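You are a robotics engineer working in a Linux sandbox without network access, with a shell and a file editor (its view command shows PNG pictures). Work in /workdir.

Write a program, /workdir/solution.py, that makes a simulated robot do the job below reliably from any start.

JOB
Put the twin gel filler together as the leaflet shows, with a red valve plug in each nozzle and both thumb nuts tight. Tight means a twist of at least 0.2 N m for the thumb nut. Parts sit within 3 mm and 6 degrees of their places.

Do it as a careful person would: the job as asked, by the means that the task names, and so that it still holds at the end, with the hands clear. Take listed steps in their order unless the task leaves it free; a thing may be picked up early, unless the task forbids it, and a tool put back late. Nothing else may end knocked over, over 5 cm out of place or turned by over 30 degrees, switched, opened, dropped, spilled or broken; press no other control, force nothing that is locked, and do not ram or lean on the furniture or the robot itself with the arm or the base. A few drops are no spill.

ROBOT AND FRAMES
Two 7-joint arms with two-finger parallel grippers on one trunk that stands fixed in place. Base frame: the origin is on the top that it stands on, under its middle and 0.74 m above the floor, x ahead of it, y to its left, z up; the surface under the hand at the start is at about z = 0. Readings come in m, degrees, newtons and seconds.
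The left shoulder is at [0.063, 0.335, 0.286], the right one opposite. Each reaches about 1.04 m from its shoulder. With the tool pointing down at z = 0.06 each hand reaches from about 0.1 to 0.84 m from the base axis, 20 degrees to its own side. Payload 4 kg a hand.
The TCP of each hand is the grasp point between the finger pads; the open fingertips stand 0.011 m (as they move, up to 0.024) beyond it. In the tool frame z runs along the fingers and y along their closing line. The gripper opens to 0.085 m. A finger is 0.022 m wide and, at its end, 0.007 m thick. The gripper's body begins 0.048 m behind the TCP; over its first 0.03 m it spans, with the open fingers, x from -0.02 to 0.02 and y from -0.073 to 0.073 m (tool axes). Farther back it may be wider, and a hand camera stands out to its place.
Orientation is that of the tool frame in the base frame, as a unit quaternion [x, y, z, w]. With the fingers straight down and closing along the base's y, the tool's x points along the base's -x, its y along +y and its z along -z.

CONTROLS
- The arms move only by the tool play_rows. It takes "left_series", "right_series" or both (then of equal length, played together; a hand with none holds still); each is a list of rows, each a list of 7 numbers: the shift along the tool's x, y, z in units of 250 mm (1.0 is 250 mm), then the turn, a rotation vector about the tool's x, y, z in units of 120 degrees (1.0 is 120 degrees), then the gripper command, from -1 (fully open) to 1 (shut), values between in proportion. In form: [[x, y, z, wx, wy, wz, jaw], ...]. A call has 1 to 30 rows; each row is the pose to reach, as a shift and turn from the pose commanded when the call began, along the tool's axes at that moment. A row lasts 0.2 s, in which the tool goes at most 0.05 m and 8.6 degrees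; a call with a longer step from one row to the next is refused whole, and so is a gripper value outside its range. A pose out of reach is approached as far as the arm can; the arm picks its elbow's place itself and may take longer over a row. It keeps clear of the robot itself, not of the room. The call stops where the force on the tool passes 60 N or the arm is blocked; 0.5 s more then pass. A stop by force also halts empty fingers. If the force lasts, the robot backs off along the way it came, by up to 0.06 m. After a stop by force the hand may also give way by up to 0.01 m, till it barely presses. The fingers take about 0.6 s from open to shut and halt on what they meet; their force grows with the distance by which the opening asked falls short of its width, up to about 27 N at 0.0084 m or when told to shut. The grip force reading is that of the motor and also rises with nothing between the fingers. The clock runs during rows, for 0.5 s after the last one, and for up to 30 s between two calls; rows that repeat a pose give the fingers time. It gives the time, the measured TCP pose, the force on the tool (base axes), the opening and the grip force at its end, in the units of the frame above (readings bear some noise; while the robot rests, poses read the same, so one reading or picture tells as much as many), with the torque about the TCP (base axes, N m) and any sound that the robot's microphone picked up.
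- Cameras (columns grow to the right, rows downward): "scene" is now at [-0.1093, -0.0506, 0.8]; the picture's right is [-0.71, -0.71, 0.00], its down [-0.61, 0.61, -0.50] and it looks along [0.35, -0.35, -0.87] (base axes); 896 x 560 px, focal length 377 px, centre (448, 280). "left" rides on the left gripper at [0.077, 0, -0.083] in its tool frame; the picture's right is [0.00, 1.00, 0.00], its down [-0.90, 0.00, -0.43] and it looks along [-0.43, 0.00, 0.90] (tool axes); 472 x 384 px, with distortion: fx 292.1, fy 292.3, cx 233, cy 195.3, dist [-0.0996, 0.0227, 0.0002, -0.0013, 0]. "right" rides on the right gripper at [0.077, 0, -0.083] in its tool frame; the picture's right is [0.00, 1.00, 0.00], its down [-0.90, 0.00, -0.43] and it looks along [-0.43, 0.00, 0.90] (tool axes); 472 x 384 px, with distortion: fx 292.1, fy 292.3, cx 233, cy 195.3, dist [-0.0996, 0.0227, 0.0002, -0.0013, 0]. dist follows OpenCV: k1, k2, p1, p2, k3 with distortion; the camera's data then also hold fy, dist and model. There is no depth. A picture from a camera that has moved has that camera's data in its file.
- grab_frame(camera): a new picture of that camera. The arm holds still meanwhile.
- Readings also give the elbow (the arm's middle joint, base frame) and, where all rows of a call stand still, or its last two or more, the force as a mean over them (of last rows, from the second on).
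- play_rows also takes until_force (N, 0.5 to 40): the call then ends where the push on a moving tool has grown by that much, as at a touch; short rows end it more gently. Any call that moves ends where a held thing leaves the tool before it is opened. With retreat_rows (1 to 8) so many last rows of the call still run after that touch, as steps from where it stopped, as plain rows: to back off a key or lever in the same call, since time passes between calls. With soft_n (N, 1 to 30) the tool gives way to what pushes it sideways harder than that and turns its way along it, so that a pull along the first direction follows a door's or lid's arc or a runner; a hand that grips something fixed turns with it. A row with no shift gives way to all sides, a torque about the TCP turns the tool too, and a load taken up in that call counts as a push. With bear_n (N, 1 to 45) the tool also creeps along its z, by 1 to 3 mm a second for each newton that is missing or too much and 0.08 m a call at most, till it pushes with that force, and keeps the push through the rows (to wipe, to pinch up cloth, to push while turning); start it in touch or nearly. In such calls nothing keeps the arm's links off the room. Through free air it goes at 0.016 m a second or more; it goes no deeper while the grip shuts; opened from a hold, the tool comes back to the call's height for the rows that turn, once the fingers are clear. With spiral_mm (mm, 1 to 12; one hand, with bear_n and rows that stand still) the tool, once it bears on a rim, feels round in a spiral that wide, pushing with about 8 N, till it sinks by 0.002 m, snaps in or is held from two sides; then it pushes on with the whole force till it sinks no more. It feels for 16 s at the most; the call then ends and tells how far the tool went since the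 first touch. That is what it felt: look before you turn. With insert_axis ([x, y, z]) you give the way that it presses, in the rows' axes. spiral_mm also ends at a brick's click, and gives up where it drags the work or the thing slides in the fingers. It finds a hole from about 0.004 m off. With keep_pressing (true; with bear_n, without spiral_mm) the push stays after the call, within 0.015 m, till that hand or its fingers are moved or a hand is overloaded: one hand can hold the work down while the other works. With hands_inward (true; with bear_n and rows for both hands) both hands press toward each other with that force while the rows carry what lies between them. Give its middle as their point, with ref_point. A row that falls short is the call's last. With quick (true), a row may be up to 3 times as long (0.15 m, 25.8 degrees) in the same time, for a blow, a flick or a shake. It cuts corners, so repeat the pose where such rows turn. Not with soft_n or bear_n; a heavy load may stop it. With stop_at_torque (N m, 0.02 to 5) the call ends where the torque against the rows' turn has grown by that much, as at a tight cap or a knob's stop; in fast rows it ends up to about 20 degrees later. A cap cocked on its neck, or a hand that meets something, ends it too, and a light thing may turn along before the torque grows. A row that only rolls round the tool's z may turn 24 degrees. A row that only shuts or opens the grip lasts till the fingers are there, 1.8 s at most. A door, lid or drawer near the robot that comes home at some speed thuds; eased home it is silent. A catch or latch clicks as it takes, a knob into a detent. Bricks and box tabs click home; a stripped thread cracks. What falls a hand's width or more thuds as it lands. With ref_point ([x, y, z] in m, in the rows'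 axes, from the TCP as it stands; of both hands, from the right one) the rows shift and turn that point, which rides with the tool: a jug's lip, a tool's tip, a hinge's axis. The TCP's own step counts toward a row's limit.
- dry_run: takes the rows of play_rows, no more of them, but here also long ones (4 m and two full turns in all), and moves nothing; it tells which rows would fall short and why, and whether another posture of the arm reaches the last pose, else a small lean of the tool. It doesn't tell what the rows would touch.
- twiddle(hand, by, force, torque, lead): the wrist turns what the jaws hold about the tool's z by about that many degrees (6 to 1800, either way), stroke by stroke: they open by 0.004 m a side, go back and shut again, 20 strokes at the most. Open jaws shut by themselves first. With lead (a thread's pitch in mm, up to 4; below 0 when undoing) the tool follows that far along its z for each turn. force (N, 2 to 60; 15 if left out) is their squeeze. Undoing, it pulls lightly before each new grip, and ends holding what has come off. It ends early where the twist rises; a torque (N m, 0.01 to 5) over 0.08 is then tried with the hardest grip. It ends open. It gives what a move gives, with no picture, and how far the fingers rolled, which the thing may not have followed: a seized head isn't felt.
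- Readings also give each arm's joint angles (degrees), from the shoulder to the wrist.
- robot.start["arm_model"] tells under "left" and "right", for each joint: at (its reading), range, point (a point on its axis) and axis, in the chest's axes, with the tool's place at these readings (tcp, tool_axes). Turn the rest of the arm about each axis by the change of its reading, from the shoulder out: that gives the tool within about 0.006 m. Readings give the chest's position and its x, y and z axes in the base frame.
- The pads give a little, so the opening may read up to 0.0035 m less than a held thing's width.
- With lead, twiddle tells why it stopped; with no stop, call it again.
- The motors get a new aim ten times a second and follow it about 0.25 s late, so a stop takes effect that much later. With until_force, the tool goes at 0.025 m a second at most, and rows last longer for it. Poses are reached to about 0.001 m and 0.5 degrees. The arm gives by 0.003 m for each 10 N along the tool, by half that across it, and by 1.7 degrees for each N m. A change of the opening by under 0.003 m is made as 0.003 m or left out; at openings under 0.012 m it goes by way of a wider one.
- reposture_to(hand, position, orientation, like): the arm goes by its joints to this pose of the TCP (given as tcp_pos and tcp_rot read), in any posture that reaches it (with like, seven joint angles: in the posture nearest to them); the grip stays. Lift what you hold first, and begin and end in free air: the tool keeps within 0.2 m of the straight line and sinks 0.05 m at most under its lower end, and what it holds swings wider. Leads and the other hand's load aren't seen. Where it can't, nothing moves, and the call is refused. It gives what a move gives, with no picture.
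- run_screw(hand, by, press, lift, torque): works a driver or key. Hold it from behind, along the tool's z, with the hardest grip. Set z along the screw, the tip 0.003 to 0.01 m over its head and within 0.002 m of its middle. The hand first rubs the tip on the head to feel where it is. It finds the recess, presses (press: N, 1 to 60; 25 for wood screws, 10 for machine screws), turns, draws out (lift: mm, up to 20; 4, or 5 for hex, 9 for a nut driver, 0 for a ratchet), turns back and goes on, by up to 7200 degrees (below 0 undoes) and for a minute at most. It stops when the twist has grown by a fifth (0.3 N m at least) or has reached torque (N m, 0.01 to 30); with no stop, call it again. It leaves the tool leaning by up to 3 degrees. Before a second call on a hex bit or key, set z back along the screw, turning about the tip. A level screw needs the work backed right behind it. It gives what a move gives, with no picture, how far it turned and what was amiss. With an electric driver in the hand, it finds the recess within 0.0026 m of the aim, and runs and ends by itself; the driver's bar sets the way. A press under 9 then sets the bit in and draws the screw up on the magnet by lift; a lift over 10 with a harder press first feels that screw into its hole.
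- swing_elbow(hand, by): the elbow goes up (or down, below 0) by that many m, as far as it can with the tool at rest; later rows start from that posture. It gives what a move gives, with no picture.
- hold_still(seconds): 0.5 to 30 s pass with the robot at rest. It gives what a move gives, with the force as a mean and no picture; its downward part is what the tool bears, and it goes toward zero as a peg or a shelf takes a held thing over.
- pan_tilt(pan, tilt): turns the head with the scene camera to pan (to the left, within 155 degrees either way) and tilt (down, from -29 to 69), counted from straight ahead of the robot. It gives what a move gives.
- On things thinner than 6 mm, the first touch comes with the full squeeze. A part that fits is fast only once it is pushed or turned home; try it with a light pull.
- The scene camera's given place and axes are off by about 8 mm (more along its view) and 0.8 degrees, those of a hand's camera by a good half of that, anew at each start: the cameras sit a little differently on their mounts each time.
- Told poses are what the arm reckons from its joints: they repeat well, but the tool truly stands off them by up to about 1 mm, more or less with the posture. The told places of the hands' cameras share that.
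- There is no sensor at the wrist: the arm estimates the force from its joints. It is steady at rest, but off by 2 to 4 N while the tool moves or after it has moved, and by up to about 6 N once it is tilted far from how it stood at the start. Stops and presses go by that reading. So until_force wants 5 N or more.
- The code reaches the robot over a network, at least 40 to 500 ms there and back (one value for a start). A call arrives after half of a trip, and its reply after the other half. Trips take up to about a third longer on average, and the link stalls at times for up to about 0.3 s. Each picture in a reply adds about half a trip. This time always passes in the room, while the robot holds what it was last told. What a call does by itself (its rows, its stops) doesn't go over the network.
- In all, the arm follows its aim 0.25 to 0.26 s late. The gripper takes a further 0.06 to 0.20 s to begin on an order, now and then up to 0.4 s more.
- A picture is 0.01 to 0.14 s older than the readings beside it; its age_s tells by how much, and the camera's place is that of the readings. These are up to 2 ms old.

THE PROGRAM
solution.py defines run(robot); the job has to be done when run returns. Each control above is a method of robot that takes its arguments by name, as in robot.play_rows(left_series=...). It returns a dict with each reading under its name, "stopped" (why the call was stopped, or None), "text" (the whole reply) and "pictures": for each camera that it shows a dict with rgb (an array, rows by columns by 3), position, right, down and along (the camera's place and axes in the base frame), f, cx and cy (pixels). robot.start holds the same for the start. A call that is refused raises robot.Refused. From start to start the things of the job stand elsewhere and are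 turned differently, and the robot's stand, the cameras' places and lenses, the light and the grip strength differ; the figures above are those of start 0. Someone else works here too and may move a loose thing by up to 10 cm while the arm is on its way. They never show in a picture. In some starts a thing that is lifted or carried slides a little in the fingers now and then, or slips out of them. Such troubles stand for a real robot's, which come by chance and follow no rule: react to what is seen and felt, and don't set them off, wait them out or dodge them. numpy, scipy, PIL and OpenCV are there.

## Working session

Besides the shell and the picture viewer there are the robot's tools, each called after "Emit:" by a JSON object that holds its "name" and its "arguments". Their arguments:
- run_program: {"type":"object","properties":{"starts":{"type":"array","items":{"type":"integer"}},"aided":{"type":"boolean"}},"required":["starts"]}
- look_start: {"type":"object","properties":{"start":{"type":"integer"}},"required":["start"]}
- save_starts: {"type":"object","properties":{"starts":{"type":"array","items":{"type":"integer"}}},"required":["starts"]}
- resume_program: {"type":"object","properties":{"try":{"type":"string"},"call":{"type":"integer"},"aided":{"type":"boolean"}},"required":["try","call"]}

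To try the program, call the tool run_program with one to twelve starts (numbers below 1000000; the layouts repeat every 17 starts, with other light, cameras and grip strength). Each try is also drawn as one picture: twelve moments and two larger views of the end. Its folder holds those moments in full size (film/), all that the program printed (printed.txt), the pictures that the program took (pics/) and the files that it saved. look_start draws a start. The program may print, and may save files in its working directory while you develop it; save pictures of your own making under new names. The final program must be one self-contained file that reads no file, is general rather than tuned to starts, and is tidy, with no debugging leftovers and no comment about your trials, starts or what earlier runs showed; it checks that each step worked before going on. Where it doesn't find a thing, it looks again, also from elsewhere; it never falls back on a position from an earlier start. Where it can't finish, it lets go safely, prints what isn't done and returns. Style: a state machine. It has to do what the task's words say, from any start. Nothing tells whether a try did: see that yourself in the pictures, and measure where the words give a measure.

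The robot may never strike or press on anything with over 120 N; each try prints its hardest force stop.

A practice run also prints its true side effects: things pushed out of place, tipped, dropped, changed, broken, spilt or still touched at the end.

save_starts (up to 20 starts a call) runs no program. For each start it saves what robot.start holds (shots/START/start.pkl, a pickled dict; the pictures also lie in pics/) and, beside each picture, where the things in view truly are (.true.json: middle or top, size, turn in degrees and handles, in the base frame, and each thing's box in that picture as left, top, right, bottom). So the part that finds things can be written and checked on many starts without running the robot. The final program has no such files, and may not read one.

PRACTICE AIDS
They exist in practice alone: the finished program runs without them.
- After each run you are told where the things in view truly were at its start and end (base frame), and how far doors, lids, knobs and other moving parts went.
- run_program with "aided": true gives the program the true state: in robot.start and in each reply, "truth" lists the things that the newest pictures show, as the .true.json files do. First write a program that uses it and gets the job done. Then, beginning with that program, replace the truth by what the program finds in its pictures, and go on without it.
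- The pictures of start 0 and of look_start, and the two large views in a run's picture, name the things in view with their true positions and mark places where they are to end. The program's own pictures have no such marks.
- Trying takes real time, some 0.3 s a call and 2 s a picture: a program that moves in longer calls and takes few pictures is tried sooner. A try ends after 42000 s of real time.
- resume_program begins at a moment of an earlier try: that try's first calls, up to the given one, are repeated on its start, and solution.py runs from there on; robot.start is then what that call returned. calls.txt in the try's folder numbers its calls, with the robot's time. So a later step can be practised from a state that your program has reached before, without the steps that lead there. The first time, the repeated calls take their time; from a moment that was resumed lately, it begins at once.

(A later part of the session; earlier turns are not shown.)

```bash
cd /workdir && cat src/00_head.py src/10_geometry.py src/20_shapes.py src/50_arm.py
```

```text
"""Puts the twin gel filler together as its leaflet shows.

The arm nearer to the work surveys the board with its hand camera and finds each part by fitting a
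model to the pictures. It takes the parts in the leaflet's order, stands up those that lie askew,
lines each one up by sight and feels it into its place. The state machine is the class Job.
Lengths are in mm, angles in degrees, forces in N; a pose is a 4 x 4 matrix in the base frame.
"""
import itertools
from dataclasses import dataclass
from functools import cache, cached_property, partial

import cv2
import numpy as np
from numpy.linalg import inv, norm
from scipy.spatial.transform import Rotation

# ---------------------------------------------------------------- geometry

UP = np.array([0.0, 0.0, 1.0])


def unit(v):
    v = np.asarray(v, float)
    return v / np.maximum(norm(v, axis=-1, keepdims=True), 1e-12)


def dot(a, b):
    return (a * b).sum(-1)


def wrap(angle):
    return (angle + 180) % 360 - 180


def angle_between(a, b):
    return np.degrees(np.arccos(np.clip(dot(unit(a), unit(b)), -1, 1)))


def pose(position=(0, 0, 0), axes=np.eye(3)):
    T = np.eye(4)
    T[:3, :3], T[:3, 3] = axes, position
    return T


def shift(x=0.0, y=0.0, z=0.0):
    return pose((x, y, z))


def turn(x=0.0, y=0.0, z=0.0):
    """The pose that turns by this rotation vector."""
    return pose(axes=cv2.Rodrigues(np.radians([float(x), float(y), float(z)]))[0])


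def rotation_vector(T):
    return Rotation.from_matrix(T[..., :3, :3]).as_rotvec(degrees=True)


def apply(T, points):
    return np.asarray(points, float) @ T[:3, :3].T + T[:3, 3]


def spread_over(poses, points):
    """The points as they lie at each of the poses."""
    return np.asarray(points, float) @ poses[:, :3, :3].transpose(0, 2, 1) + poses[:, None, :3, 3]


def heading(v):
    return np.degrees(np.arctan2(v[1], v[0]))


def tilt(T):
    return angle_between(T[:3, 2], UP)


def swing(a, b):
    """The rotation vector of the shortest turn from direction a to direction b."""
    return unit(np.cross(a, b)) * angle_between(a, b)


def downward(yaw, lean=0.0):
    """A tool pointing down; its camera looks toward yaw, the flatter the more it leans."""
    return turn(z=yaw) @ turn(y=180) @ turn(y=-lean)


def yaw_and_lean(T):
    """A tool's orientation as a yaw of the downward tool and a swing after it."""
    lean = swing(-UP, T[:3, 2])
    return heading((turn(*-lean) @ T)[:3, 1]) - 90, lean


def glide(start, goal, step=40.0, long_way=False):
    """Tool poses from start to goal, each within one row of the one before."""
    (yaw0, lean0), (yaw1, lean1) = yaw_and_lean(start), yaw_and_lean(goal)
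    sweep = wrap(yaw1 - yaw0)
    if long_way:
        sweep -= np.copysign(360, sweep)
    way = goal[:3, 3] - start[:3, 3]
    count = int(max(norm(way) / step, (abs(sweep) + norm(lean1 - lean0)) / 8)) + 1
    return [shift(*(start[:3, 3] + way * t)) @ turn(*(lean0 + (lean1 - lean0) * t))
            @ downward(yaw0 + sweep * t) for t in np.arange(1, count + 1) / count]


# ---------------------------------------------------------------- shapes

class Shape:
    """The edges that a thing shows and the solids that it fills, in its own frame."""

    def __init__(self, contrast=5.0):
        self.contrast = contrast          # the slope in a picture from which its edges begin to count
        self.points, self.tangents = np.zeros((0, 3)), np.zeros((0, 3))
        self.flanks = []
        self.solids = np.zeros((0, 8))    # middle, half size, round?, opaque?
        self.painted = []                 # corner points of the solids in the thing's colour

    def _edge(self, points, tangents):
        self.points = np.vstack([self.points, points])
        self.tangents = np.vstack([self.tangents, np.broadcast_to(tangents, points.shape)])
        return self

    def _solid(self, middle, half, is_round, opaque):
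        self.solids = np.vstack([self.solids, [*middle, *half, is_round, opaque]])
        low = (self.solids[:, :3] - self.solids[:, 3:6]).min(0)
        high = (self.solids[:, :3] + self.solids[:, 3:6]).max(0)
        self.middle, self.radius = (low + high) / 2, norm(high - low) / 2

    def line(self, a, b):
        a, b = np.array(a, float), np.array(b, float)
        count = int(np.clip(norm(b - a) / 3, 3, 40))
        return self._edge(a + np.outer((np.arange(count) + 0.5) / count, b - a), unit(b - a))

    def ring(self, r, z, x=0, y=0):
        a = np.linspace(0, 2 * np.pi, int(np.clip(3 * r, 20, 44)), endpoint=False)
        return self._edge(np.column_stack([x + r * np.cos(a), y + r * np.sin(a), z + 0 * a]),
                          np.column_stack([-np.sin(a), np.cos(a), 0 * a]))

    def frame(self, hx, hy, z, x=0, y=0, corner=0):
        for side in (-1, 1):
            self.line((x - hx + corner, y + side * hy, z), (x + hx - corner, y + side * hy, z))
            self.line((x + side * hx, y - hy + corner, z), (x + side * hx, y + hy - corner, z))
        return self

    def rod(self, r, z0, z1, x=0, y=0, foot=None, opaque=True, painted=True):
        """A round solid along z; with foot, a cone that is that wide at z0."""
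        r0 = r if foot is None else foot
        self.flanks.append((x, y, r0, z0, r, z1))
        mean = (r + r0) / 2
        self._solid((x, y, (z0 + z1) / 2), (mean, mean, (z1 - z0) / 2), True, opaque)
        if painted:
            a = np.linspace(0, 2 * np.pi, 16, endpoint=False)
            self.painted.append(np.vstack([np.column_stack([x + k * np.cos(a), y + k * np.sin(a), z + 0 * a])
                                           for k, z in ((r0, z0), (r, z1))]))
        return self

    def block(self, hx, hy, z0, z1, x=0, y=0, opaque=True, painted=True):
        self._solid((x, y, (z0 + z1) / 2), (hx, hy, (z1 - z0) / 2), False, opaque)
        if painted:
            self.painted.append(np.array(list(itertools.product((x - hx, x + hx), (y - hy, y + hy), (z0, z1)))))
        return self

    @cached_property
    def core(self):
        """Points a little inside the coloured solids."""
        return np.vstack([corners.mean(0) + k * (corners - corners.mean(0)) for corners in self.painted for k in (0.92, 0.6)])

    @cached_property
    def stem(self):
        """Points along the axis of a round part where it is not coloured."""
        axis = np.outer(np.arange(2, self.height, 4), UP)
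        return axis[(axis[:, 2] < self.core[:, 2].min() - 4) | (axis[:, 2] > self.core[:, 2].max() + 4)]

    @cached_property
    def hull(self):
        """Points on the rims of the solids."""
        rims = Shape()
        for x, y, r0, z0, r1, z1 in self.flanks:
            rims.ring(r0, z0, x, y).ring(r1, z1, x, y)
        for x, y, z, hx, hy, hz, *_ in self.solids[self.solids[:, 6] == 0]:
            rims.frame(hx, hy, z - hz, x, y).frame(hx, hy, z + hz, x, y)
        return rims.points[::len(rims.points) // 200 + 1]

    @cached_property
    def height(self):
        return self.hull[:, 2].max()

    def outline(self, eye):
        """Points on the edges and on the flanks' outlines as seen from the eye, with their tangents."""
        points, tangents = [self.points], [self.tangents]
        for x, y, r0, z0, r1, z1 in self.flanks:
            away = np.hypot(eye[0] - x, eye[1] - y)
            r = r0 + (r1 - r0) * (eye[2] - z0) / (z1 - z0)
            if abs(r) >= away:
                continue
            count = int(np.clip((z1 - z0) * away / norm(eye - (x, y, z1)) / 2, 1, 16))
            for a in np.arctan2(eye[1] - y, eye[0] - x) + np.array([-1, 1]) * np.arccos(r / away):
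                low = np.array([x + r0 * np.cos(a), y + r0 * np.sin(a), z0])
                high = np.array([x + r1 * np.cos(a), y + r1 * np.sin(a), z1])
                points.append(low + np.outer((np.arange(count) + 0.5) / count, high - low))
                tangents.append(np.tile(unit(high - low), (count, 1)))
        return np.vstack(points), np.vstack(tangents)

    def hides(self, points, eye, grow):
        """Which points lie behind one of the opaque solids, these grown by so much."""
        solids = self.solids[self.solids[:, 7] > 0]
        half = solids[:, 3:6] + grow
        start = points[:, None] - solids[:, :3]
        ray = (eye - points)[:, None] + 1e-7
        t0, t1 = (-half - start) / ray, (half - start) / ray
        enter, leave = np.minimum(t0, t1).max(2), np.maximum(t0, t1).min(2)
        a, b = dot(ray[..., :2], ray[..., :2]), dot(start[..., :2], ray[..., :2])
        root = np.sqrt(np.maximum(b * b - a * (dot(start[..., :2], start[..., :2]) - half[:, 0] ** 2), 0))
        is_round = solids[:, 6] > 0
        enter = np.where(is_round, np.maximum(enter, (-b - root) / a), enter)
        leave = np.where(is_round, np.minimum(leave, (-b + root) / a), leave)
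        return (np.maximum(enter, 0) < np.minimum(leave, 1)).any(1)

    def distance(self, points):
        """How far the points are from the nearest solid; below zero inside it."""
        offset = points[:, None] - self.solids[:, :3]
        gap = np.abs(offset) - self.solids[:, 3:6]
        is_round = self.solids[:, 6] > 0
        gap[:, is_round, 0] = norm(offset[:, is_round, :2], axis=2) - self.solids[is_round, 3]
        gap[:, is_round, 1] = -np.inf
        return (norm(np.maximum(gap, 0), axis=2) + np.minimum(gap.max(2), 0)).min(1)

    @cached_property
    def balls(self):
        """Balls (middle, radius) that roughly fill the solids."""
        out = []
        for *middle, hx, hy, hz, is_round, _ in self.solids:
            r = min(hx, hy, hz, 10)
            steps = [np.linspace(r - h, h - r, int(np.ceil((h - r) / 7)) + 1) for h in (hx, hy, hz)]
            for x, y, z in itertools.product(*steps):
                squeeze = min(1, (hx - r) / max(np.hypot(x, y), 1e-9)) if is_round else 1
                out.append([middle[0] + x * squeeze, middle[1] + y * squeeze, middle[2] + z, r])
        return np.array(out)


POST_X, BORE_X = 80, 32           # posts and barrels from the filler's middle
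POST_TOP = 168
BOARD_HALF, BOARD_TOP = (360, 160), 8
BOARD_PLACES = {"base": (0, 45, 8), "nozzle plate": (-245, 35, 18), "clamp plate": (-245, -48, 18)}
SOCKETS = {"nozzle": ((310, 38), (310, 113)), "plug": ((205, -36), (150, -36))}
SOCKET_DEPTH = {"nozzle": 26, "plug": 12}
LEAFLET_HALF = (210, 148.5)
LEAFLET_FACE = shift(z=5.4) @ turn(x=60) @ shift(y=LEAFLET_HALF[1])    # from the middle of its foot


def base_shape():
    shape = Shape().block(100, 55, 0, 12).frame(99.2, 54.2, 12)
    for side in (-1, 1):
        x = side * POST_X
        shape.rod(8, 12, 72, x, painted=False).ring(8, 72, x)
        shape.rod(4, 72, POST_TOP, x, painted=False).ring(3.2, POST_TOP, x)
        for hx, hy, cx, cy in ((30, 2, 0, side * 32), (2, 16, side * 65, 0)):
            shape.block(hx, hy, 12, 16, cx, cy, painted=False).frame(hx, hy, 16, cx, cy).frame(hx, hy, 12, cx, cy)
    return shape


def plate_shape(post_hole, bore_hole):
    shape = Shape().block(95, 25, 0, 8).frame(95, 25, 8).frame(95, 25, 0)
    for side in (-1, 1):
        shape.ring(post_hole, 8, side * POST_X).ring(bore_hole, 8, side * BORE_X)
    return shape


def pan_shape():
    shape = Shape().block(62, 29, 0, 2).frame(61.7, 28.7, 15.5, corner=6).frame(59.3, 26.4, 15.5, corner=6)
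    for side in (-1, 1):
        shape.block(62, 1.25, 0, 15.5, y=side * 27.75, painted=False)
        shape.block(1.25, 29, 0, 15.5, x=side * 60.75, painted=False)
    shape.painted = Shape().block(61, 28.5, 0, 15.5).painted
    return shape


def bar_shape():
    shape = Shape().block(55, 11, 0, 14).frame(55, 11, 14).frame(55, 11, 0)
    return shape.ring(3.4, 14, -BORE_X).ring(3.4, 14, BORE_X)


def with_fittings(shape):
    """The shape with the sockets and rests that stand on the board."""
    for kind, r, bore, top in (("nozzle", 13, 8.8, 36), ("plug", 7, 4.5, 22)):
        for x, y in SOCKETS[kind]:
            shape.rod(r, BOARD_TOP, top, x, y, painted=False).ring(r, top, x, y).ring(bore, top, x, y)
    for kind, side in itertools.product(("nozzle plate", "clamp plate"), (-1, 1)):
        x, y, top = BOARD_PLACES[kind]
        shape.block(4, 22, BOARD_TOP, top, x + side * 55, y, painted=False)
    return shape


SHAPES = {
    "board": with_fittings(Shape().block(*BOARD_HALF, 0, BOARD_TOP).frame(*BOARD_HALF, BOARD_TOP).frame(*BOARD_HALF, 0)),
    "fittings": with_fittings(Shape()),
    "leaflet": Shape().block(*LEAFLET_HALF, -3, 0).frame(*LEAFLET_HALF, 0)
                      .block(208, 110, -120, -1, y=-30, painted=False),
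    "base": base_shape(),
    "pan": pan_shape(),
    "nozzle plate": plate_shape(5.5, 9.3),
    "nozzle": Shape().rod(8, 0, 16, foot=3, painted=False).rod(8, 16, 26, painted=False)
                     .rod(21, 26.5, 34).ring(21, 26.8).ring(21, 34.4)
                     .rod(16.5, 34, 40.5).ring(16.6, 40.3).ring(4.2, 40.3),
    "plug": Shape().rod(3.6, 0, 12).ring(3.3, 0.9).rod(7.8, 12, 19.3).ring(7.8, 12).ring(7.8, 19),
    "barrel": Shape(2.5).rod(20, 0, 56, opaque=False).ring(20, 0).ring(20, 56).ring(17.8, 56),
    "piston": Shape().rod(16.5, 0, 16).ring(16.4, 0.4).ring(16.4, 15.7)
                     .rod(4, 16, 83, painted=False).rod(2.6, 83, 95, painted=False).ring(2.6, 95),
    "clamp plate": plate_shape(6, 6),
    "nut": Shape().rod(12.7, 0, 12).ring(12.7, 0).ring(12.4, 12).ring(4.25, 12),
    "bar": bar_shape(),
}


@dataclass(eq=False)
class Body:
    """A thing and its pose in the base frame."""
    kind: str
    T: np.ndarray
    shape: Shape = None
    resting: bool = False                 # on a level top, so that its height and tilt are known
    score: float = 0.0                    # how well it agreed with the views in which it was found
    margin: float = 0.0                   # how far to keep off it, for what is unsure in its pose

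    def __post_init__(self):
        self.shape = self.shape or SHAPES[self.kind]

    @property
    def middle(self):
        return apply(self.T, self.shape.middle)

    def hides(self, points, eye, grow=-0.4):
        back = inv(self.T)
        return self.shape.hides(apply(back, points), apply(back, eye), grow)


def clearance(poses, balls, bodies):
    """For each pose of the balls, their least distance from the bodies."""
    poses = np.asarray(poses).reshape(-1, 4, 4)
    middles = spread_over(poses, balls[:, :3])
    radii = np.broadcast_to(balls[:, 3], middles.shape[:2])
    gaps = np.full(radii.shape, 60.0)
    for body in bodies:
        near = norm(middles - body.middle, axis=2) < body.shape.radius + radii + 30
        if near.any():
            found = body.shape.distance(apply(inv(body.T), middles[near])) - radii[near] - body.margin
            gaps[near] = np.minimum(gaps[near], found)
    return gaps.min(1)


def fingertip(opening):
    """How far the fingertips stand beyond the TCP."""
    return np.sqrt(57.1 ** 2 - (opening / 2 - 5) ** 2) - 32.9


def gripper_balls(opening):
    """Balls that fill the gripper, its camera and the wrist, in the tool frame."""
    tip, half = fingertip(opening), opening / 2
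    knuckle = np.array([55 + 0.13 * opening, -63 - 0.29 * opening])
    finger = [(x, half + 3.75, tip - z, 3.75) for x in (-7.25, 0, 7.25) for z in (3.75, 12, 22, 32)]
    finger += [(x, half + y, tip, 0) for x in (-11, 11) for y in (0.5, 7)]
    finger += [(x, half + 6.5, tip - z, 6) for x in (-5, 5) for z in (13, 24, 35)]
    finger += [(x, half + y, tip - 51, 9) for x in (-7, 7) for y in (10, 22)]
    for t in (0.3, 0.65, 1):
        link = (1 - t) * np.array([half + 9, tip - 48]) + t * np.array([16, -85])
        finger += [(x, *link, 6) for x in (-13.5, 13.5)]
        finger.append((0, *((1 - t) * np.array([half + 24, tip - 48]) + t * knuckle), 10))
    body = [(0, y, -90, 16) for y in (-28, 0, 28)]
    body += [(28 * np.cos(a), 28 * np.sin(a), -111, 10) for a in np.arange(8) * np.pi / 4]
    body += [(0, 0, z, 39 if z > -200 else 47) for z in (-140, -175, -215, -260, -310)]
    body += [(-46, y, z, 8) for y in (-10, 0, 10) for z in (-91, -103, -114)]
    body += [(x, 0, z, 11) for x, z in ((68, -101), (83, -93), (87, -106), (52, -118))]
    body += [(57, y, -158, 20) for y in (-30, 0, 30)]
    return np.array(finger + [(x, -y, z, r) for x, y, z, r in finger] + body)


def finger_shape(opening):
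    """The fingers as blocks in the tool frame, for what they hide from the hand's camera."""
    tip, half, shape = fingertip(opening), opening / 2, Shape()
    for side in (-1, 1):
        shape.block(11, 3.75, tip - 38, tip, y=side * (half + 3.75))
        shape.block(11, 6.5, tip - 42, tip - 7, y=side * (half + 6.5))
        shape.block(18, 17, tip - 62, tip - 38, y=side * (half + 14))
        shape.block(20, 36, -90, tip - 55, y=side * 36)
    return shape


# ---------------------------------------------------------------- the arm

TOLD_MOUNT = shift(77, 0, -83.5) @ turn(y=-25.5) @ turn(z=90)    # the hand's camera in the tool frame
FULLY_OPEN = 85.3


class Arm:
    """One arm: where its tool is, what it can reach, and its calls to the robot."""

    def __init__(self, robot, side):
        self.robot, self.side = robot, side
        self.camera = Camera()
        model = robot.start["arm_model"][side]
        joints = 1000 * np.array([*model["point"], model["tcp"]])
        self.shoulder = joints[1] + 1000 * np.array(robot.start["chest position"])
        self.upper_arm, self.forearm, self.hand = (norm(joints[k + 2] - joints[k]) for k in (1, 3, 5))
        self.bias = np.zeros(3)           # from the noisy TCP reading to the camera's steadier one
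        self.asked = FULLY_OPEN
        self._read(robot.start)
        self.T = self.reading

    def _read(self, reply):
        axes = Rotation.from_quat(reply[f"{self.side}_tcp_rot"]).as_matrix()
        self.reading = pose(1000 * np.array(reply[f"{self.side}_tcp_pos"]) + self.bias, axes)
        self.opening = 1000 * reply[f"{self.side}_gripper_width"]
        self.joints = np.array(reply[f"{self.side}_joint angles"])
        self.force = np.array(reply[f"{self.side}_contact_force"])
        self.torque = np.array(reply[f"{self.side}_torque"])
        self.reply = reply

    def call(self, control, **arguments):
        """Run a control that moves the arm by itself; true if nothing stopped it."""
        self._read(getattr(self.robot, control)(hand=self.side, **arguments))
        self.T = self.reading
        return not self.reply["stopped"]

    def look(self):
        view = View(self.robot.grab_frame(camera=self.side)["pictures"][self.side], self.camera)
        self.T = view.told @ inv(TOLD_MOUNT)
        view.fingers = Body("fingers", self.T, finger_shape(self.opening))
        drift = 0.25 * (self.T[:3, 3] - self.reading[:3, 3])
        self.bias = self.bias + drift
        self.reading = shift(*drift) @ self.reading
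        return view

    def rows(self, poses):
        steps = inv(self.T) @ np.array(poses)
        jaw = np.clip(1 - 2 * self.asked / FULLY_OPEN, -1, 1)
        return np.column_stack([steps[:, :3, 3] / 250, rotation_vector(steps) / 120, np.full(len(steps), jaw)])

    def play(self, poses, **options):
        """Go through the poses; true if the tool came to the last one."""
        while poses:
            rows = self.rows(poses[:30])
            too_far = np.flatnonzero(norm(rows[:, 3:6], axis=1) > 160 / 120)
            count = too_far[0] if len(too_far) else len(rows)
            self._read(self.robot.play_rows(**{f"{self.side}_series": rows[:count].tolist()}, **options))
            self.T, poses = poses[count - 1], poses[count:]
            miss = inv(self.T) @ self.reading
            if self.reply["stopped"] or norm(miss[:3, 3]) > 4 or norm(rotation_vector(miss)) > 2.5:
                self.T = self.reading
                return False
        return True

    def move(self, goal, speed=200, **options):
        """Go straight to the pose, at no more than that many mm a second."""
        return self.play(glide(self.T, goal, speed / 5), **options)

    def grip(self, opening):
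        self.asked = opening
        self.play([self.T])

    def lower(self, by, force):
        """Go down by so much; or, where the push grows by that force, come to rest on what is there."""
        if self.move(shift(z=-by) @ self.T, until_force=force):
            return True
        self.move(shift(z=-2) @ self.T)
        self.T = self.reading
        return False

    def bear(self, force, spiral=None):
        """Push down with that force; with a spiral of so many mm, feel for an opening first."""
        options = {"spiral_mm": spiral, "insert_axis": (-self.T[2, :3]).tolist()} if spiral else {}
        self.play([self.T] * 10, bear_n=force, **options)
        self.T = self.reading

    def back_off(self, by):
        self.move(self.T @ shift(z=-by))
        self.T = self.reading

    def rise(self, height):
        if self.T[2, 3] < height:
            self.move(shift(z=height - self.T[2, 3]) @ self.T)
            self.T = self.reading

    def roll(self, opening, by, sink=0.0, **options):
        """Set the fingers, then turn about the tool's axis and follow it by so much; true if nothing stopped it."""
        self.asked = opening
        steps = np.linspace(0, 1, int(abs(by) / 23) + 2)
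        return self.play([self.T @ shift(z=sink * t) @ turn(z=by * t) for t in steps], **options)

    def holds(self, width):
        return max(width - 4, 1.2) < self.opening < width + 3

    def posture(self, poses):
        """With the elbow up: the bends of elbow and wrist, the wrist's roll, and the twist of the forearm and tool together."""
        poses = np.asarray(poses).reshape(-1, 4, 4)
        x, y, z, position = (poses[:, :3, k] for k in range(4))
        reach = position - self.hand * z - self.shoulder
        span, out = norm(reach, axis=1, keepdims=True), unit(reach)
        along = (self.upper_arm ** 2 - self.forearm ** 2 + span ** 2) / (2 * span)
        upper = out * along + unit(UP - out * out[:, 2:]) * np.sqrt(np.maximum(self.upper_arm ** 2 - along ** 2, 0))
        fore, hinge = unit(reach - upper), unit(np.cross(UP, out))
        roll = np.degrees(np.arctan2(dot(fore, y), dot(fore, x)))
        straightened = y - (fore + z) * (dot(y, fore) / (1 + dot(z, fore)))[:, None]
        twist = np.degrees(np.arctan2(dot(straightened, np.cross(fore, hinge)), -dot(straightened, hinge)))
        elbow = np.where(span[:, 0] < self.upper_arm + self.forearm, angle_between(upper, fore), 0)
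        return elbow, angle_between(fore, z), roll, twist

    @property
    def twist(self):
        return self.posture(self.T)[3][0]

    def ease(self, poses):
        """By how many degrees the poses keep the joints from their limits; below zero out of reach."""
        elbow, wrist, roll, twist = self.posture(poses)
        plain = (wrist > 20) & (np.abs(wrap(twist - roll)) < 80)
        turning = np.where(plain, 172 - np.abs(roll), 110 - np.abs(twist))
        return np.minimum.reduce([(elbow - 10) / 2, 2 * (144 - elbow), 116 - wrist, turning / 4])
```

```bash
cd /workdir && cat src/60_planner.py src/65_grasps.py
```

```text
# ---------------------------------------------------------------- ways

TABLE = Body("table", np.eye(4), Shape().block(2000, 2000, -100, 0))


class Planner:
    """Finds poses and ways for one arm among the things that are known to stand about."""

    def __init__(self, arm):
        self.arm = arm
        self.fixed = [TABLE, Body("column", shift(*arm.shoulder[:2]), Shape().rod(62, 0, 350))]
        self.filler = []                  # the base, and the parts on it in the order of fitting
        self.loose = []
        self.load = None                  # the held part, with its pose in the tool frame

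    @property
    def things(self):
        return self.fixed + self.filler + self.loose

    def room(self, poses, opening=None, ignore=()):
        """The least clearance at each pose; of the empty gripper if an opening is given."""
        balls = gripper_balls(self.arm.opening if opening is None else opening)
        if self.load and opening is None:
            carried = self.load.shape.balls
            balls = np.vstack([balls, np.column_stack([apply(self.load.T, carried[:, :3]), carried[:, 3]])])
        return clearance(poses, balls, [thing for thing in self.things if thing not in ignore])

    def rate(self, ways, opening, least, ignore=()):
        """How good each way (a row of tool poses) is; minus infinity where it is blocked or out of reach."""
        lean = angle_between(ways[:, 0, :3, 2], -UP)
        ease = self.arm.ease(ways).reshape(len(ways), -1).min(1)
        score = np.where((lean < 62) & (ease > 2), np.minimum(ease, 14) - 0.1 * lean, -np.inf)
        for poses in ways.transpose(1, 0, 2, 3):
            free = np.isfinite(score)
            if free.any():
                room = self.room(poses[free], opening, ignore)
                score[free] += np.where(room > least, 0.6 * np.minimum(room, 12) + np.minimum(room, 4), -np.inf)
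        return score

    def _corners(self, start, goal):
        """Lists of corner poses that may lead to the goal, the plainest first."""
        def at_height(T, z):
            return shift(z=max(z - T[2, 3], 0)) @ T

        heights = np.arange(min(start[2, 3], goal[2, 3]) + 30, 420, 30)
        yield [goal]
        for z in heights:
            yield [at_height(start, z), at_height(goal, z), goal]
        azimuths = [heading(T[:3, 3] - self.arm.shoulder) for T in (start, goal)]
        middle = azimuths[0] + wrap(azimuths[1] - azimuths[0]) / 2
        for z, reach, aside in itertools.product((260, 340), (400, 300, 500), (0, 25, -25)):
            hub = (shift(*self.arm.shoulder[:2], z) @ turn(z=middle + aside) @ shift(reach)) @ downward(180)
            for lift, drop in itertools.product((0, z - 100, z), repeat=2):
                yield [at_height(start, lift), hub, at_height(goal, drop), goal]

    def route(self, goal, margin):
        """Poses that lead to the goal within the joints' limits and, away from the ends, that far from everything."""
        ends = np.array([self.arm.T, goal])
        least_ease = min(1, self.arm.ease(ends).min() - 0.2)
        end_room = self.room(ends)
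        for corners in self._corners(*ends):
            for long_way in (False, True) if len(corners) < 4 else (False,):
                poses, fine = [], []
                for k, (a, b) in enumerate(zip([ends[0], *corners], corners)):
                    last = k == len(corners) - 1
                    if last or not np.allclose(a, b):
                        round_about = long_way and k == len(corners) // 2
                        poses += glide(a, b, 40, round_about) + [b] * (not last)
                        fine += glide(a, b, 12, round_about)
                fine = np.array(fine)
                if self.arm.ease(fine).min() >= least_ease:
                    away = norm(fine[:, None, :2, 3] - ends[:, :2, 3], axis=2)
                    if (self.room(fine) > np.minimum((end_room + 0.2 * away).min(1) - 1, margin)).all():
                        return poses
        return None

    def travel(self, goal):
        """Go to the pose by a free way; true if the tool came there."""
        for _ in range(3):
            poses = self.route(goal, 22) or self.route(goal, 8)
            if not poses:
                return False
            arrived = self.arm.play(poses)
            self.arm.T = self.arm.reading
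            if arrived or self.arm.reply["stopped"]:
                return arrived
        return False

    def viewpoints(self, target, distance, yaw):
        """Free poses from which the hand's camera sees the target, those that look toward yaw first."""
        choices = sorted(itertools.product(range(-165, 181, 15), (-15, 0, 15, 30, 45), (1, 1.25, 1.6)),
                         key=lambda c: abs(c[0]) + 2 * abs(c[1]) + 150 * c[2])
        for aside, lean, stretch in choices:
            axes = downward(yaw + aside, lean)
            T = shift(*(target - apply(axes @ TOLD_MOUNT, (0, 0, stretch * distance)))) @ axes
            if self.arm.ease(T)[0] > 3 and self.room(T)[0] > 22:
                eye = (T @ TOLD_MOUNT)[:3, 3]
                blind = np.array([target + unit(eye - target) * 45])
                if not any(thing.hides(blind, eye)[0] for thing in self.things):
                    yield T

    def look_at(self, sights, distance):
        """A view for each target and yaw to which a way leads."""
        views = []
        for target, yaw in sights:
            if any(map(self.travel, itertools.islice(self.viewpoints(target, distance, yaw), 4))):
                views.append(self.arm.look())
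        return views

    def look_round(self, target, distance, turned=0):
        """Views of the target from three sides."""
        inward = heading(self.arm.shoulder - target) + turned
        side = np.copysign(85, wrap(yaw_and_lean(self.arm.T)[0] - inward))
        return self.look_at([(target, inward + k * side) for k in (1, 0, -1)], distance)


# ---------------------------------------------------------------- grasps

HOLDS = {         # where the pads can take a part, the best first: its width, the point, how far the tips pass it
    "pan": [(2.5, (0, y, 12), 6) for y in (-27.75, 27.75)],
    "nozzle plate": [(50, (0, 0, 4), 4), (50, (0, 0, 4), 2)],
    "nozzle": [(42, (0, 0, 31), 3.5), (42, (0, 0, 32), 2)],
    "plug": [(16, (0, 0, 16), 2.5), (7.5, (0, 0, 4), 3)],
    "barrel": [(40, (0, 0, 44), 10), (40, (0, 0, 32), 6)],
    "piston": [(8, (0, 0, 62), 10), (8, (0, 0, 40), 5)],
    "clamp plate": [(50, (0, 0, 4), 3), (50, (0, 0, 4), 2)],
    "nut": [(25.5, (0, 0, 8), 4), (25.5, (0, 0, 7), 2)],
    "bar": [(22, (0, 0, 8), 5), (22, (0, 0, 8), 3)],
}
REVERSIBLE = {"nozzle plate", "barrel", "clamp plate", "nut", "bar"}
HOVER = 70        # how far back from a grasp the hand stops to look


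@dataclass
class Grasp:
    T: np.ndarray                         # the tool's pose in the part's frame
    width: float
    lean: float                           # between the tool's axis and the part's
    cost: float

    @property
    def loose(self):
        """The opening that lets the part go."""
        return max(self.width + 8, 14)


@dataclass
class Place:
    """Where a part is to go: poses that will do, in the frame of what carries it, and the straight way down."""
    on: Body
    poses: np.ndarray
    lead: float


@dataclass
class Task:
    """How a part is to be taken, and where to."""
    part: Body
    T: np.ndarray                         # of the part's poses that look alike, the one to which the grasp refers
    grasp: Grasp
    opening: float
    score: float
    place: Place = None


@cache
def grasps(kind):
    """The grasps in which only the pads touch the part."""
    found = []
    for rank, (width, point, depth) in enumerate(HOLDS[kind]):
        for lean in range(-175, 181, 5) if kind in ROUND else range(-30, 31, 10):
            for aside in (0, -4, 4, -7, 7) if kind in ROUND and abs(lean) > 20 else (0,):
                T = shift(*point) @ downward(0, lean) @ shift(aside, 0, depth - fingertip(width))
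                if clearance(T, gripper_balls(width + 3), [Body(kind, np.eye(4))])[0] > 0.7:
                    found.append(Grasp(T, width, abs(lean), 4 * rank + 0.25 * abs(lean) + 0.4 * abs(aside)))
    return found


def spins(kind, T):
    """The poses about its own axis in which a part looks the same."""
    return T @ np.array([turn(z=yaw) for yaw in range(0, 360, 15 if kind in ROUND else 180)])


def alike(part):
    """All poses in which the part looks the same."""
    T = part.T @ turn(z=heading(part.T[2])) if part.kind in ROUND else part.T
    flipped = [T @ shift(z=part.shape.height) @ turn(y=180)] if part.kind in REVERSIBLE else []
    return np.concatenate([spins(part.kind, each) for each in (T, *flipped)])


def ways_to_take(plan, part, choice):
    """For each of the grasps that can be used on the part where it lies, the best way to use it."""
    poses = alike(part)
    tools = (poses[None] @ np.array([grasp.T for grasp in choice])[:, None]).reshape(-1, 4, 4)
    ways = np.stack([tools @ shift(z=-back) for back in (0, 22, 45, HOVER)] + [shift(z=40) @ tools], 1)
    widths = np.repeat([grasp.width for grasp in choice], len(poses))
    level = (np.abs(tools[:, 2, 1]) < 0.55) & (tools[:, 2, 2] < -0.45)
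    best = {}
    for width, (spare, cost) in itertools.product(np.unique(widths), ((16, 0), (9, 6))):
        index = np.flatnonzero(level & (widths == width))
        if len(index):
            score = plan.rate(ways[index], width + spare, 1.3) - cost
            index, score = index[np.isfinite(score)], score[np.isfinite(score)]
            shut = plan.room(tools[index], width, [part]) > 1.3
            for k, value in zip(index[shut], score[shut]):
                which, variant = divmod(k, len(poses))
                task = Task(part, poses[variant], choice[which], width + spare, value - choice[which].cost)
                best[which] = max(best.get(which, task), task, key=lambda task: task.score)
    return sorted(best.values(), key=lambda task: -task.score)


def rate_place(plan, place, tool, opening, part=None, least=0.5):
    """How good each of the place's poses is for a part that is held with the tool at that pose in its frame."""
    tools = place.on.T @ place.poses @ tool
    ways = [shift(z=up) @ tools for up in (0, place.lead / 2 + 3, place.lead + 25)] + [tools @ shift(z=-45)]
    return plan.rate(np.stack(ways, 1), opening, least, [part])


def best_task(plan, tasks, place):
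    """Of the ways to take a part, the best that also serves to put it in the place, or None."""
    served = []
    for task in tasks:
        score = rate_place(plan, place, task.grasp.T, task.grasp.loose, task.part).max()
        if np.isfinite(score):
            served.append(Task(task.part, task.T, task.grasp, task.opening, task.score + score, place))
    return max(served, key=lambda task: task.score, default=None)


def free_spots(plan, board, near, part=None):
    """A few points of the board's top, in its frame, with room about them and easy to reach."""
    spots = np.array([(x, y, BOARD_TOP) for x in range(-300, 321, 20) for y in range(-100, 121, 20)], float)
    poses = board.T @ np.array([shift(*spot) for spot in spots])
    others = [Body("fittings", board.T), *(thing for thing in plan.things if thing not in (TABLE, board, part))]
    room = clearance(poses, np.array([(0, 0, 15, 45), (0, 0, 70, 45)]), others)
    reach = norm(poses[:, :2, 3] - plan.arm.shoulder[:2], axis=1)
    score = np.minimum(room, 25) - 0.2 * np.maximum(np.abs(reach - 470) - 90, 0) - 0.02 * norm(poses[:, :3, 3] - near, axis=1)
    chosen = []
    for spot in spots[np.argsort(-score)]:
        if len(chosen) < 4 and all(norm(spot - other) > 50 for other in chosen):
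            chosen.append(spot)
    return chosen


def rests(plan, board, part):
    """Places on the board where the part can wait for a better grasp: upright, else on its side across the arm."""
    kind, shape = part.kind, part.shape
    spots = free_spots(plan, board, part.middle, part)
    if kind in SOCKETS:
        others = [other for other in plan.loose if other is not part]
        empty = [T for T in (shift(x, y, BOARD_TOP + 2) for x, y in SOCKETS[kind])
                 if clearance(board.T @ T, shape.balls, others)[0] > 3 and norm((board.T @ T - part.T)[:3, 3]) > 5]
        if empty:
            yield Place(board, np.concatenate([spins(kind, T) for T in empty]), SOCKET_DEPTH[kind])
    yield Place(board, np.array([shift(*spot) @ turn(z=yaw) for spot in spots for yaw in range(0, 360, 15)]), 2)
    if kind in ROUND and tilt(part.T) > 50:
        shoulder, lift = apply(inv(board.T), plan.arm.shoulder), shift(z=shape.hull[:, 0].max() + 1)
        across = [shift(*spot) @ turn(z=heading(spot - shoulder) + yaw) for spot in spots for yaw in (-90, -60, 60, 90)]
        lying = [turn(y=90) @ turn(z=spin) @ shift(*-shape.middle) for spin in (0, 180)]
        yield Place(board, np.array([lift @ A @ B for A in across for B in lying]), 2)
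```

```bash
cd /workdir && sed -n 1,300p src/70_job.py
```

```text
# ---------------------------------------------------------------- the job

@dataclass
class Step:
    """A part and its place, as the leaflet shows it."""
    kind: str
    x: float                              # along the base, from its middle
    z: float                              # over the base's foot
    lead: float                           # the straight way down into the place
    centred_on: str = "base"
    lean: float = 30                      # the most that the grasp may lean
    aside: float = 0                      # how far to the side the camera sees past the part
    entered: float = 4                    # how far short of the place a light push may end
    push: float = 0                       # the force that takes it further in the grip


def pair(kind, x, *arguments, **options):
    return [Step(kind, side * x, *arguments, **options) for side in (-1, 1)]


STEPS = [
    Step("pan", 0, 12, 6, entered=2.2),
    Step("nozzle plate", 0, 72, 96, aside=65),
    *pair("nozzle", BORE_X, 54, 26, "nozzle plate"),
    *pair("plug", BORE_X, 83, 12, "nozzle", lean=15, entered=15, push=45),
    *pair("barrel", BORE_X, 88, 15, "nozzle"),
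    *pair("piston", BORE_X, 95, 49, "barrel", lean=25, entered=46.5, push=30),
    Step("clamp plate", 0, 144, 46, aside=65),
    *pair("nut", POST_X, 152, 16, lean=0, entered=11),
    Step("bar", 0, 178, 12, "piston", aside=30, entered=8, push=15),
]
MOUTHS = {        # the points of a part at which the next one enters
    "nozzle plate": [(-BORE_X, 0, 8), (BORE_X, 0, 8)], "nozzle": [(0, 0, 41)], "barrel": [(0, 0, 56)], "piston": [(0, 0, 95)],
}
SURVEY = [        # points of the board and the directions from which to look at them
    (-260, 110, 180), (-260, -80, 0), (-30, -80, 180), (-30, 120, 90),
    (190, 120, 180), (190, -80, 0), (380, -80, 0), (380, 110, 0),
]
UNSEEN = Shape().block(520, 260, 0, 105, opaque=False)    # where a loose part may stand, in the board's frame
PITCH = 1.25
TIGHT = 0.22      # N m
CLEAR = 245       # the TCP's height at which the fingers are above the filler
TOUCH = 7         # N


class Job:
    """The state machine: each state is a method that does one thing, checks it and returns the next state."""

    def __init__(self, robot):
        self.robot = robot
        self.arm = self.plan = self.board = None
        self.done = 0                     # steps
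        self.setbacks = 0                 # in the present step
        self.task = None
        self.which = 0                    # of the poses of the task's place
        self.misses = 0                   # of that place
        self.as_seen = None               # the held part's pose in the tool frame by the last picture alone
        self.sought = None                # the point about which to look for parts
        self.inspected = set()            # parts that were found from near by
        self.doubted = np.zeros(3)        # where a part looked wrong from above; found there again, it is trusted
        self.last_views = []              # what the next search may use
        self.clamp_top = 0.0              # as the fingertips felt it

    def run(self):
        state = self.find_bench
        while state:
            try:
                state = state()
            except self.robot.Refused as refusal:
                state = None if state == self.give_up else self.retry(f"a call was refused ({refusal})", self.give_up)
        if self.done < len(STEPS):
            print("Not done:", ", ".join(step.kind for step in STEPS[self.done:]))

    # ------------------------------------------------------------ what the states share

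    @property
    def step(self):
        return STEPS[self.done]

    @property
    def base(self):
        return self.plan.filler[0]

    @property
    def final(self):
        """Whether the task takes the part to its place in the filler."""
        return self.task.place.on is self.base

    def retry(self, reason, state):
        """The state that deals with a setback, unless there have been too many."""
        self.setbacks += 1
        print(f"{self.step.kind}: {reason}")
        return state if self.setbacks < 14 else self.give_up

    def lost(self, reason, point):
        """Forget the task's part, and look for it about the point."""
        self.plan.load = None
        if self.task.part in self.plan.loose:
            self.plan.loose.remove(self.task.part)
        self.sought = np.array([*point[:2], 25])
        return self.retry(reason, self.search)

    def hold_failed(self, reason):
        """The state that follows when carrying went wrong."""
        if self.arm.opening < 1.2:
            return self.lost("it slipped out of the fingers", self.arm.T[:3, 3])
        return self.retry(reason, self.set_aside)

    def take_stock(self, views):
        """Bring the list of loose parts up to date with the views."""
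        plan = self.plan
        for part in list(plan.loose):
            if sum(view.sees(apply(part.T, part.shape.core), set(plan.things) - {part}).mean() for view in views) > 1.5:
                copy = Body(part.kind, part.T)
                refine({copy: (2, 2, 0.5, 0, 0, 1)}, views, set(plan.things) - {part})
                if looks_right(copy, views, set(plan.things) - {part}) < 0.2:
                    plan.loose.remove(part)
        for kind in ("clamp plate", "pan", "bar", "nut", "plug", "nozzle plate", "nozzle", "piston", "barrel"):
            missing = sum(step.kind == kind for step in STEPS) - sum(thing.kind == kind for thing in plan.things)
            if missing > 0:
                plan.loose += find_parts(kind, missing, views, plan.things)

    def look_carefully(self, look):
        """The views that look() takes while the hand stays above any loose part, known or not."""
        self.arm.rise(160)
        self.plan.fixed.append(Body("unseen", self.board.T, UNSEEN))
        views = look()
        self.plan.fixed.pop()
        return views

    def look_over_board(self):
        sights = [(apply(self.board.T, (x, y, 0)), heading(self.board.T[:3, 0]) + yaw) for x, y, yaw in SURVEY]
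        return self.look_carefully(partial(self.plan.look_at, sights, 350))

    def seat(self):
        """The present step's place in the base's frame, centred on what truly takes the part."""
        step = self.step
        mouths = [point for part in self.plan.filler if part.kind == step.centred_on
                  for point in apply(inv(self.base.T) @ part.T, MOUTHS.get(part.kind, np.zeros((0, 3))))
                  if abs(point[0] - step.x) < 40]
        x, y, _ = np.mean(mouths, axis=0) if mouths else (step.x, 0, 0)
        yaw = wrap(2 * heading(mouths[1] - mouths[0])) / 2 if len(mouths) == 2 else 0
        return shift(x, y, step.z) @ turn(z=yaw)

    def final_place(self):
        return Place(self.base, spins(self.step.kind, self.seat()), self.step.lead)

    def goal(self):
        place = self.final_place() if self.final else self.task.place
        return place.on.T @ place.poses[self.which]

    def aim(self, height):
        """The tool's pose that puts the held part so far over its goal."""
        return shift(z=height) @ self.goal() @ inv(self.plan.load.T)

    def gap(self):
        """How far the held part is above its goal."""
        return (self.arm.reading @ self.plan.load.T)[2, 3] - self.goal()[2, 3]

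    def choose_pose(self):
        """Pick the place's pose that suits the way the part is held; true if there is one."""
        place, tool = self.task.place, inv(self.plan.load.T)
        turning = [norm(rotation_vector(inv(self.arm.T) @ place.on.T @ T @ tool)) for T in place.poses]
        score = rate_place(self.plan, place, tool, self.task.grasp.loose, least=-1.5) - 0.02 * np.array(turning)
        self.which = score.argmax()
        return np.isfinite(score.max())

    def take_load(self, part):
        """Measure how the part that was just gripped lies in the fingers."""
        arm, grasp = self.arm, self.task.grasp
        view = arm.look()
        off = inv(arm.T) @ part.T @ grasp.T
        held = Body(part.kind, arm.T @ shift(off[0, 3], 0, off[2, 3]) @ turn(y=rotation_vector(off)[1]) @ inv(grasp.T))
        unsure = 0 if part.resting else 1
        refine({held: (1, 0.5, 0.5 * unsure, 0, 1.5 * unsure, 0.5)}, [view], axes=arm.T[:3, :3])
        seen = fit_held(held, view)
        if seen.score > edge_match(held, [view]) + 0.3:
            held = seen
        self.plan.loose.remove(part)
        self.plan.load = Body(part.kind, inv(arm.T) @ held.T)
        self.as_seen = inv(arm.T) @ seen.T

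    def see_load(self, view):
        """Look whether the part has moved in the fingers; by how many degrees it has swung, or None if it isn't there."""
        arm, load = self.arm, self.plan.load
        seen = fit_held(Body(load.kind, arm.T @ self.as_seen), view)
        if not arm.holds(self.task.grasp.width) or seen.score < 0.25:
            return None
        if pixels_apart(seen, arm.T @ self.as_seen, view) < 1.5:
            return 0
        before, self.as_seen = load.T, inv(arm.T) @ seen.T
        load.T = self.as_seen
        return angle_between(before[:3, 2], load.T[:3, 2])

    def see_place(self, view, slack):
        """Measure where the place is; true if it is in the view as expected."""
        plan = self.plan
        others = [*plan.things, Body(plan.load.kind, self.arm.T @ plan.load.T)]
        group = tuple(plan.filler) if self.final else (self.board,)
        refine({group: (slack, slack, 0, 0, 0, slack / 4)}, [view], others)
        if not self.final:
            return True
        mates = [part for part in plan.filler[1:] if part.kind == self.step.centred_on]
        if mates:
            refine({part: (slack / 3, slack / 3, 0, 0, 0, 0) for part in mates}, [view], others, spreads=(2, 1.5, 1.2))
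        return max(edge_match(part, [view], others) for part in plan.filler) > 0.35

    def tool_over(self, T, opening, part):
        """The best pose of the upright tool with its fingertips at T, or None."""
        tools = np.array([T @ downward(yaw) @ shift(z=-fingertip(opening)) for yaw in range(0, 360, 15)])
        score = self.plan.rate(np.stack([shift(z=up) @ tools for up in (1, 15, 35)], 1), opening, 0, [part])
        score -= 0.03 * norm(rotation_vector(inv(self.arm.T) @ tools), axis=1)
        return tools[score.argmax()] if np.isfinite(score.max()) else None

    def feel(self, part, opening, force=0):
        """Touch the part's top with the fingertips, and press on it; how far it is above where it belongs, or None."""
        arm, step = self.arm, STEPS[self.plan.filler.index(part) - 1]
        x, y, z = apply(part.T, (0, 0, part.shape.height))
        top = self.base.T[2, 3] + step.z + part.shape.height
        tool = self.tool_over(shift(x, y, top), opening, part)
        if tool is None:
            return None
        above = max(z - top, 0) + 8
        arm.rise(tool[2, 3] + above + 10)
        arm.grip(opening)
        if not (self.plan.travel(shift(z=above + 10) @ tool) and arm.move(shift(z=above) @ tool)):
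            return None
        touched = not arm.lower(above + 7, TOUCH)
        if touched and force:
            arm.bear(force)
        arm.look()
        height = arm.T[2, 3] - tool[2, 3]
        arm.back_off(25)
        part.T[2, 3] = top + height - part.shape.height
        return height if touched else None

    # ------------------------------------------------------------ states: finding

    def find_bench(self):
        """Find the board with the head's camera, and choose the arm."""
        robot = self.robot
        T = find_board([View(robot.start["pictures"]["scene"], Camera())])
        for pan, down in itertools.product((0, -45, 45, -90, 90), (60, 45)):
            if T is None:
                robot.pan_tilt(pan=pan, tilt=down)
                T = find_board([View(robot.grab_frame(camera="scene")["pictures"]["scene"], Camera())])
        if T is None:
            print("The board is nowhere to be seen.")
            return None
        self.board = Body("board", T)
        self.arm, idle = sorted((Arm(robot, side) for side in ("left", "right")), key=lambda arm: norm(arm.shoulder - T[:3, 3]))
        self.plan = Planner(self.arm)
        yaw = yaw_and_lean(idle.T)[0] - heading(idle.T[:3, 3] - idle.shoulder)
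        idle.move(shift(*(idle.shoulder[:2] + (200, 0)), 380) @ downward(yaw))
        self.arm.rise(320)
        return self.survey

    def survey(self):
        """Look over the board, set the hand's camera right by it, and find everything."""
        plan, board = self.plan, self.board
        behind = Shape().block(330, 200, 0, 268, y=440, opaque=False)
        plan.fixed += [Body("unseen", board.T @ shift(*BOARD_PLACES["base"]), Shape().block(130, 70, 0, 168, opaque=False)),
                       Body("unseen", board.T, behind)]
        views = self.look_over_board()
        del plan.fixed[-2:]
        base, *plates = calibrate(views, board) if len(views) > 4 else (None,)
        if not base or edge_match(board, views, [base, *plates]) < 0.5:
            self.setbacks += 4
            return self.retry("the board wasn't made out", self.survey)
        plan.fixed += [board, find_leaflet(views, board) or Body("unseen", board.T, behind)]
        plan.filler = [base]
        plan.loose = [plate for plate in plates if edge_match(plate, views, [base]) > 0.5]
        for plate in plan.loose:
            plate.resting, plate.score, plate.margin = True, 1, 1
        found = edge_match(base, views) > 0.55 or find_filler(views, plan.filler, plan.fixed)
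        self.take_stock(views)
        return self.choose if found else self.retry("the base wasn't found", self.find_base)

    def search(self):
        """Look from several sides where a part should be, and over the whole board if it isn't there."""
        plan, views = self.plan, self.last_views
        known, self.last_views = set(plan.loose), []
        self.arm.grip(40)
        for distance in (240, 380):
            look = partial(plan.look_round, self.sought, distance, (0, 30, -30)[self.setbacks % 3])
            self.take_stock(views + self.look_carefully(look))
            found = [part for part in plan.loose if part not in known and part.kind == self.step.kind]
            if found:
                self.inspected.update(part for part in found if norm(part.middle - self.sought) < 60)
                return self.choose
        self.take_stock(self.look_over_board())
        return self.choose

    def find_base(self):
        """Look again for the filler, which isn't where it was."""
        plan = self.plan
        self.arm.rise(CLEAR + 70)
        views = plan.look_round(self.base.T[:3, 3], 450)
        if not find_filler(views, plan.filler, plan.fixed):
            self.setbacks += 3
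```

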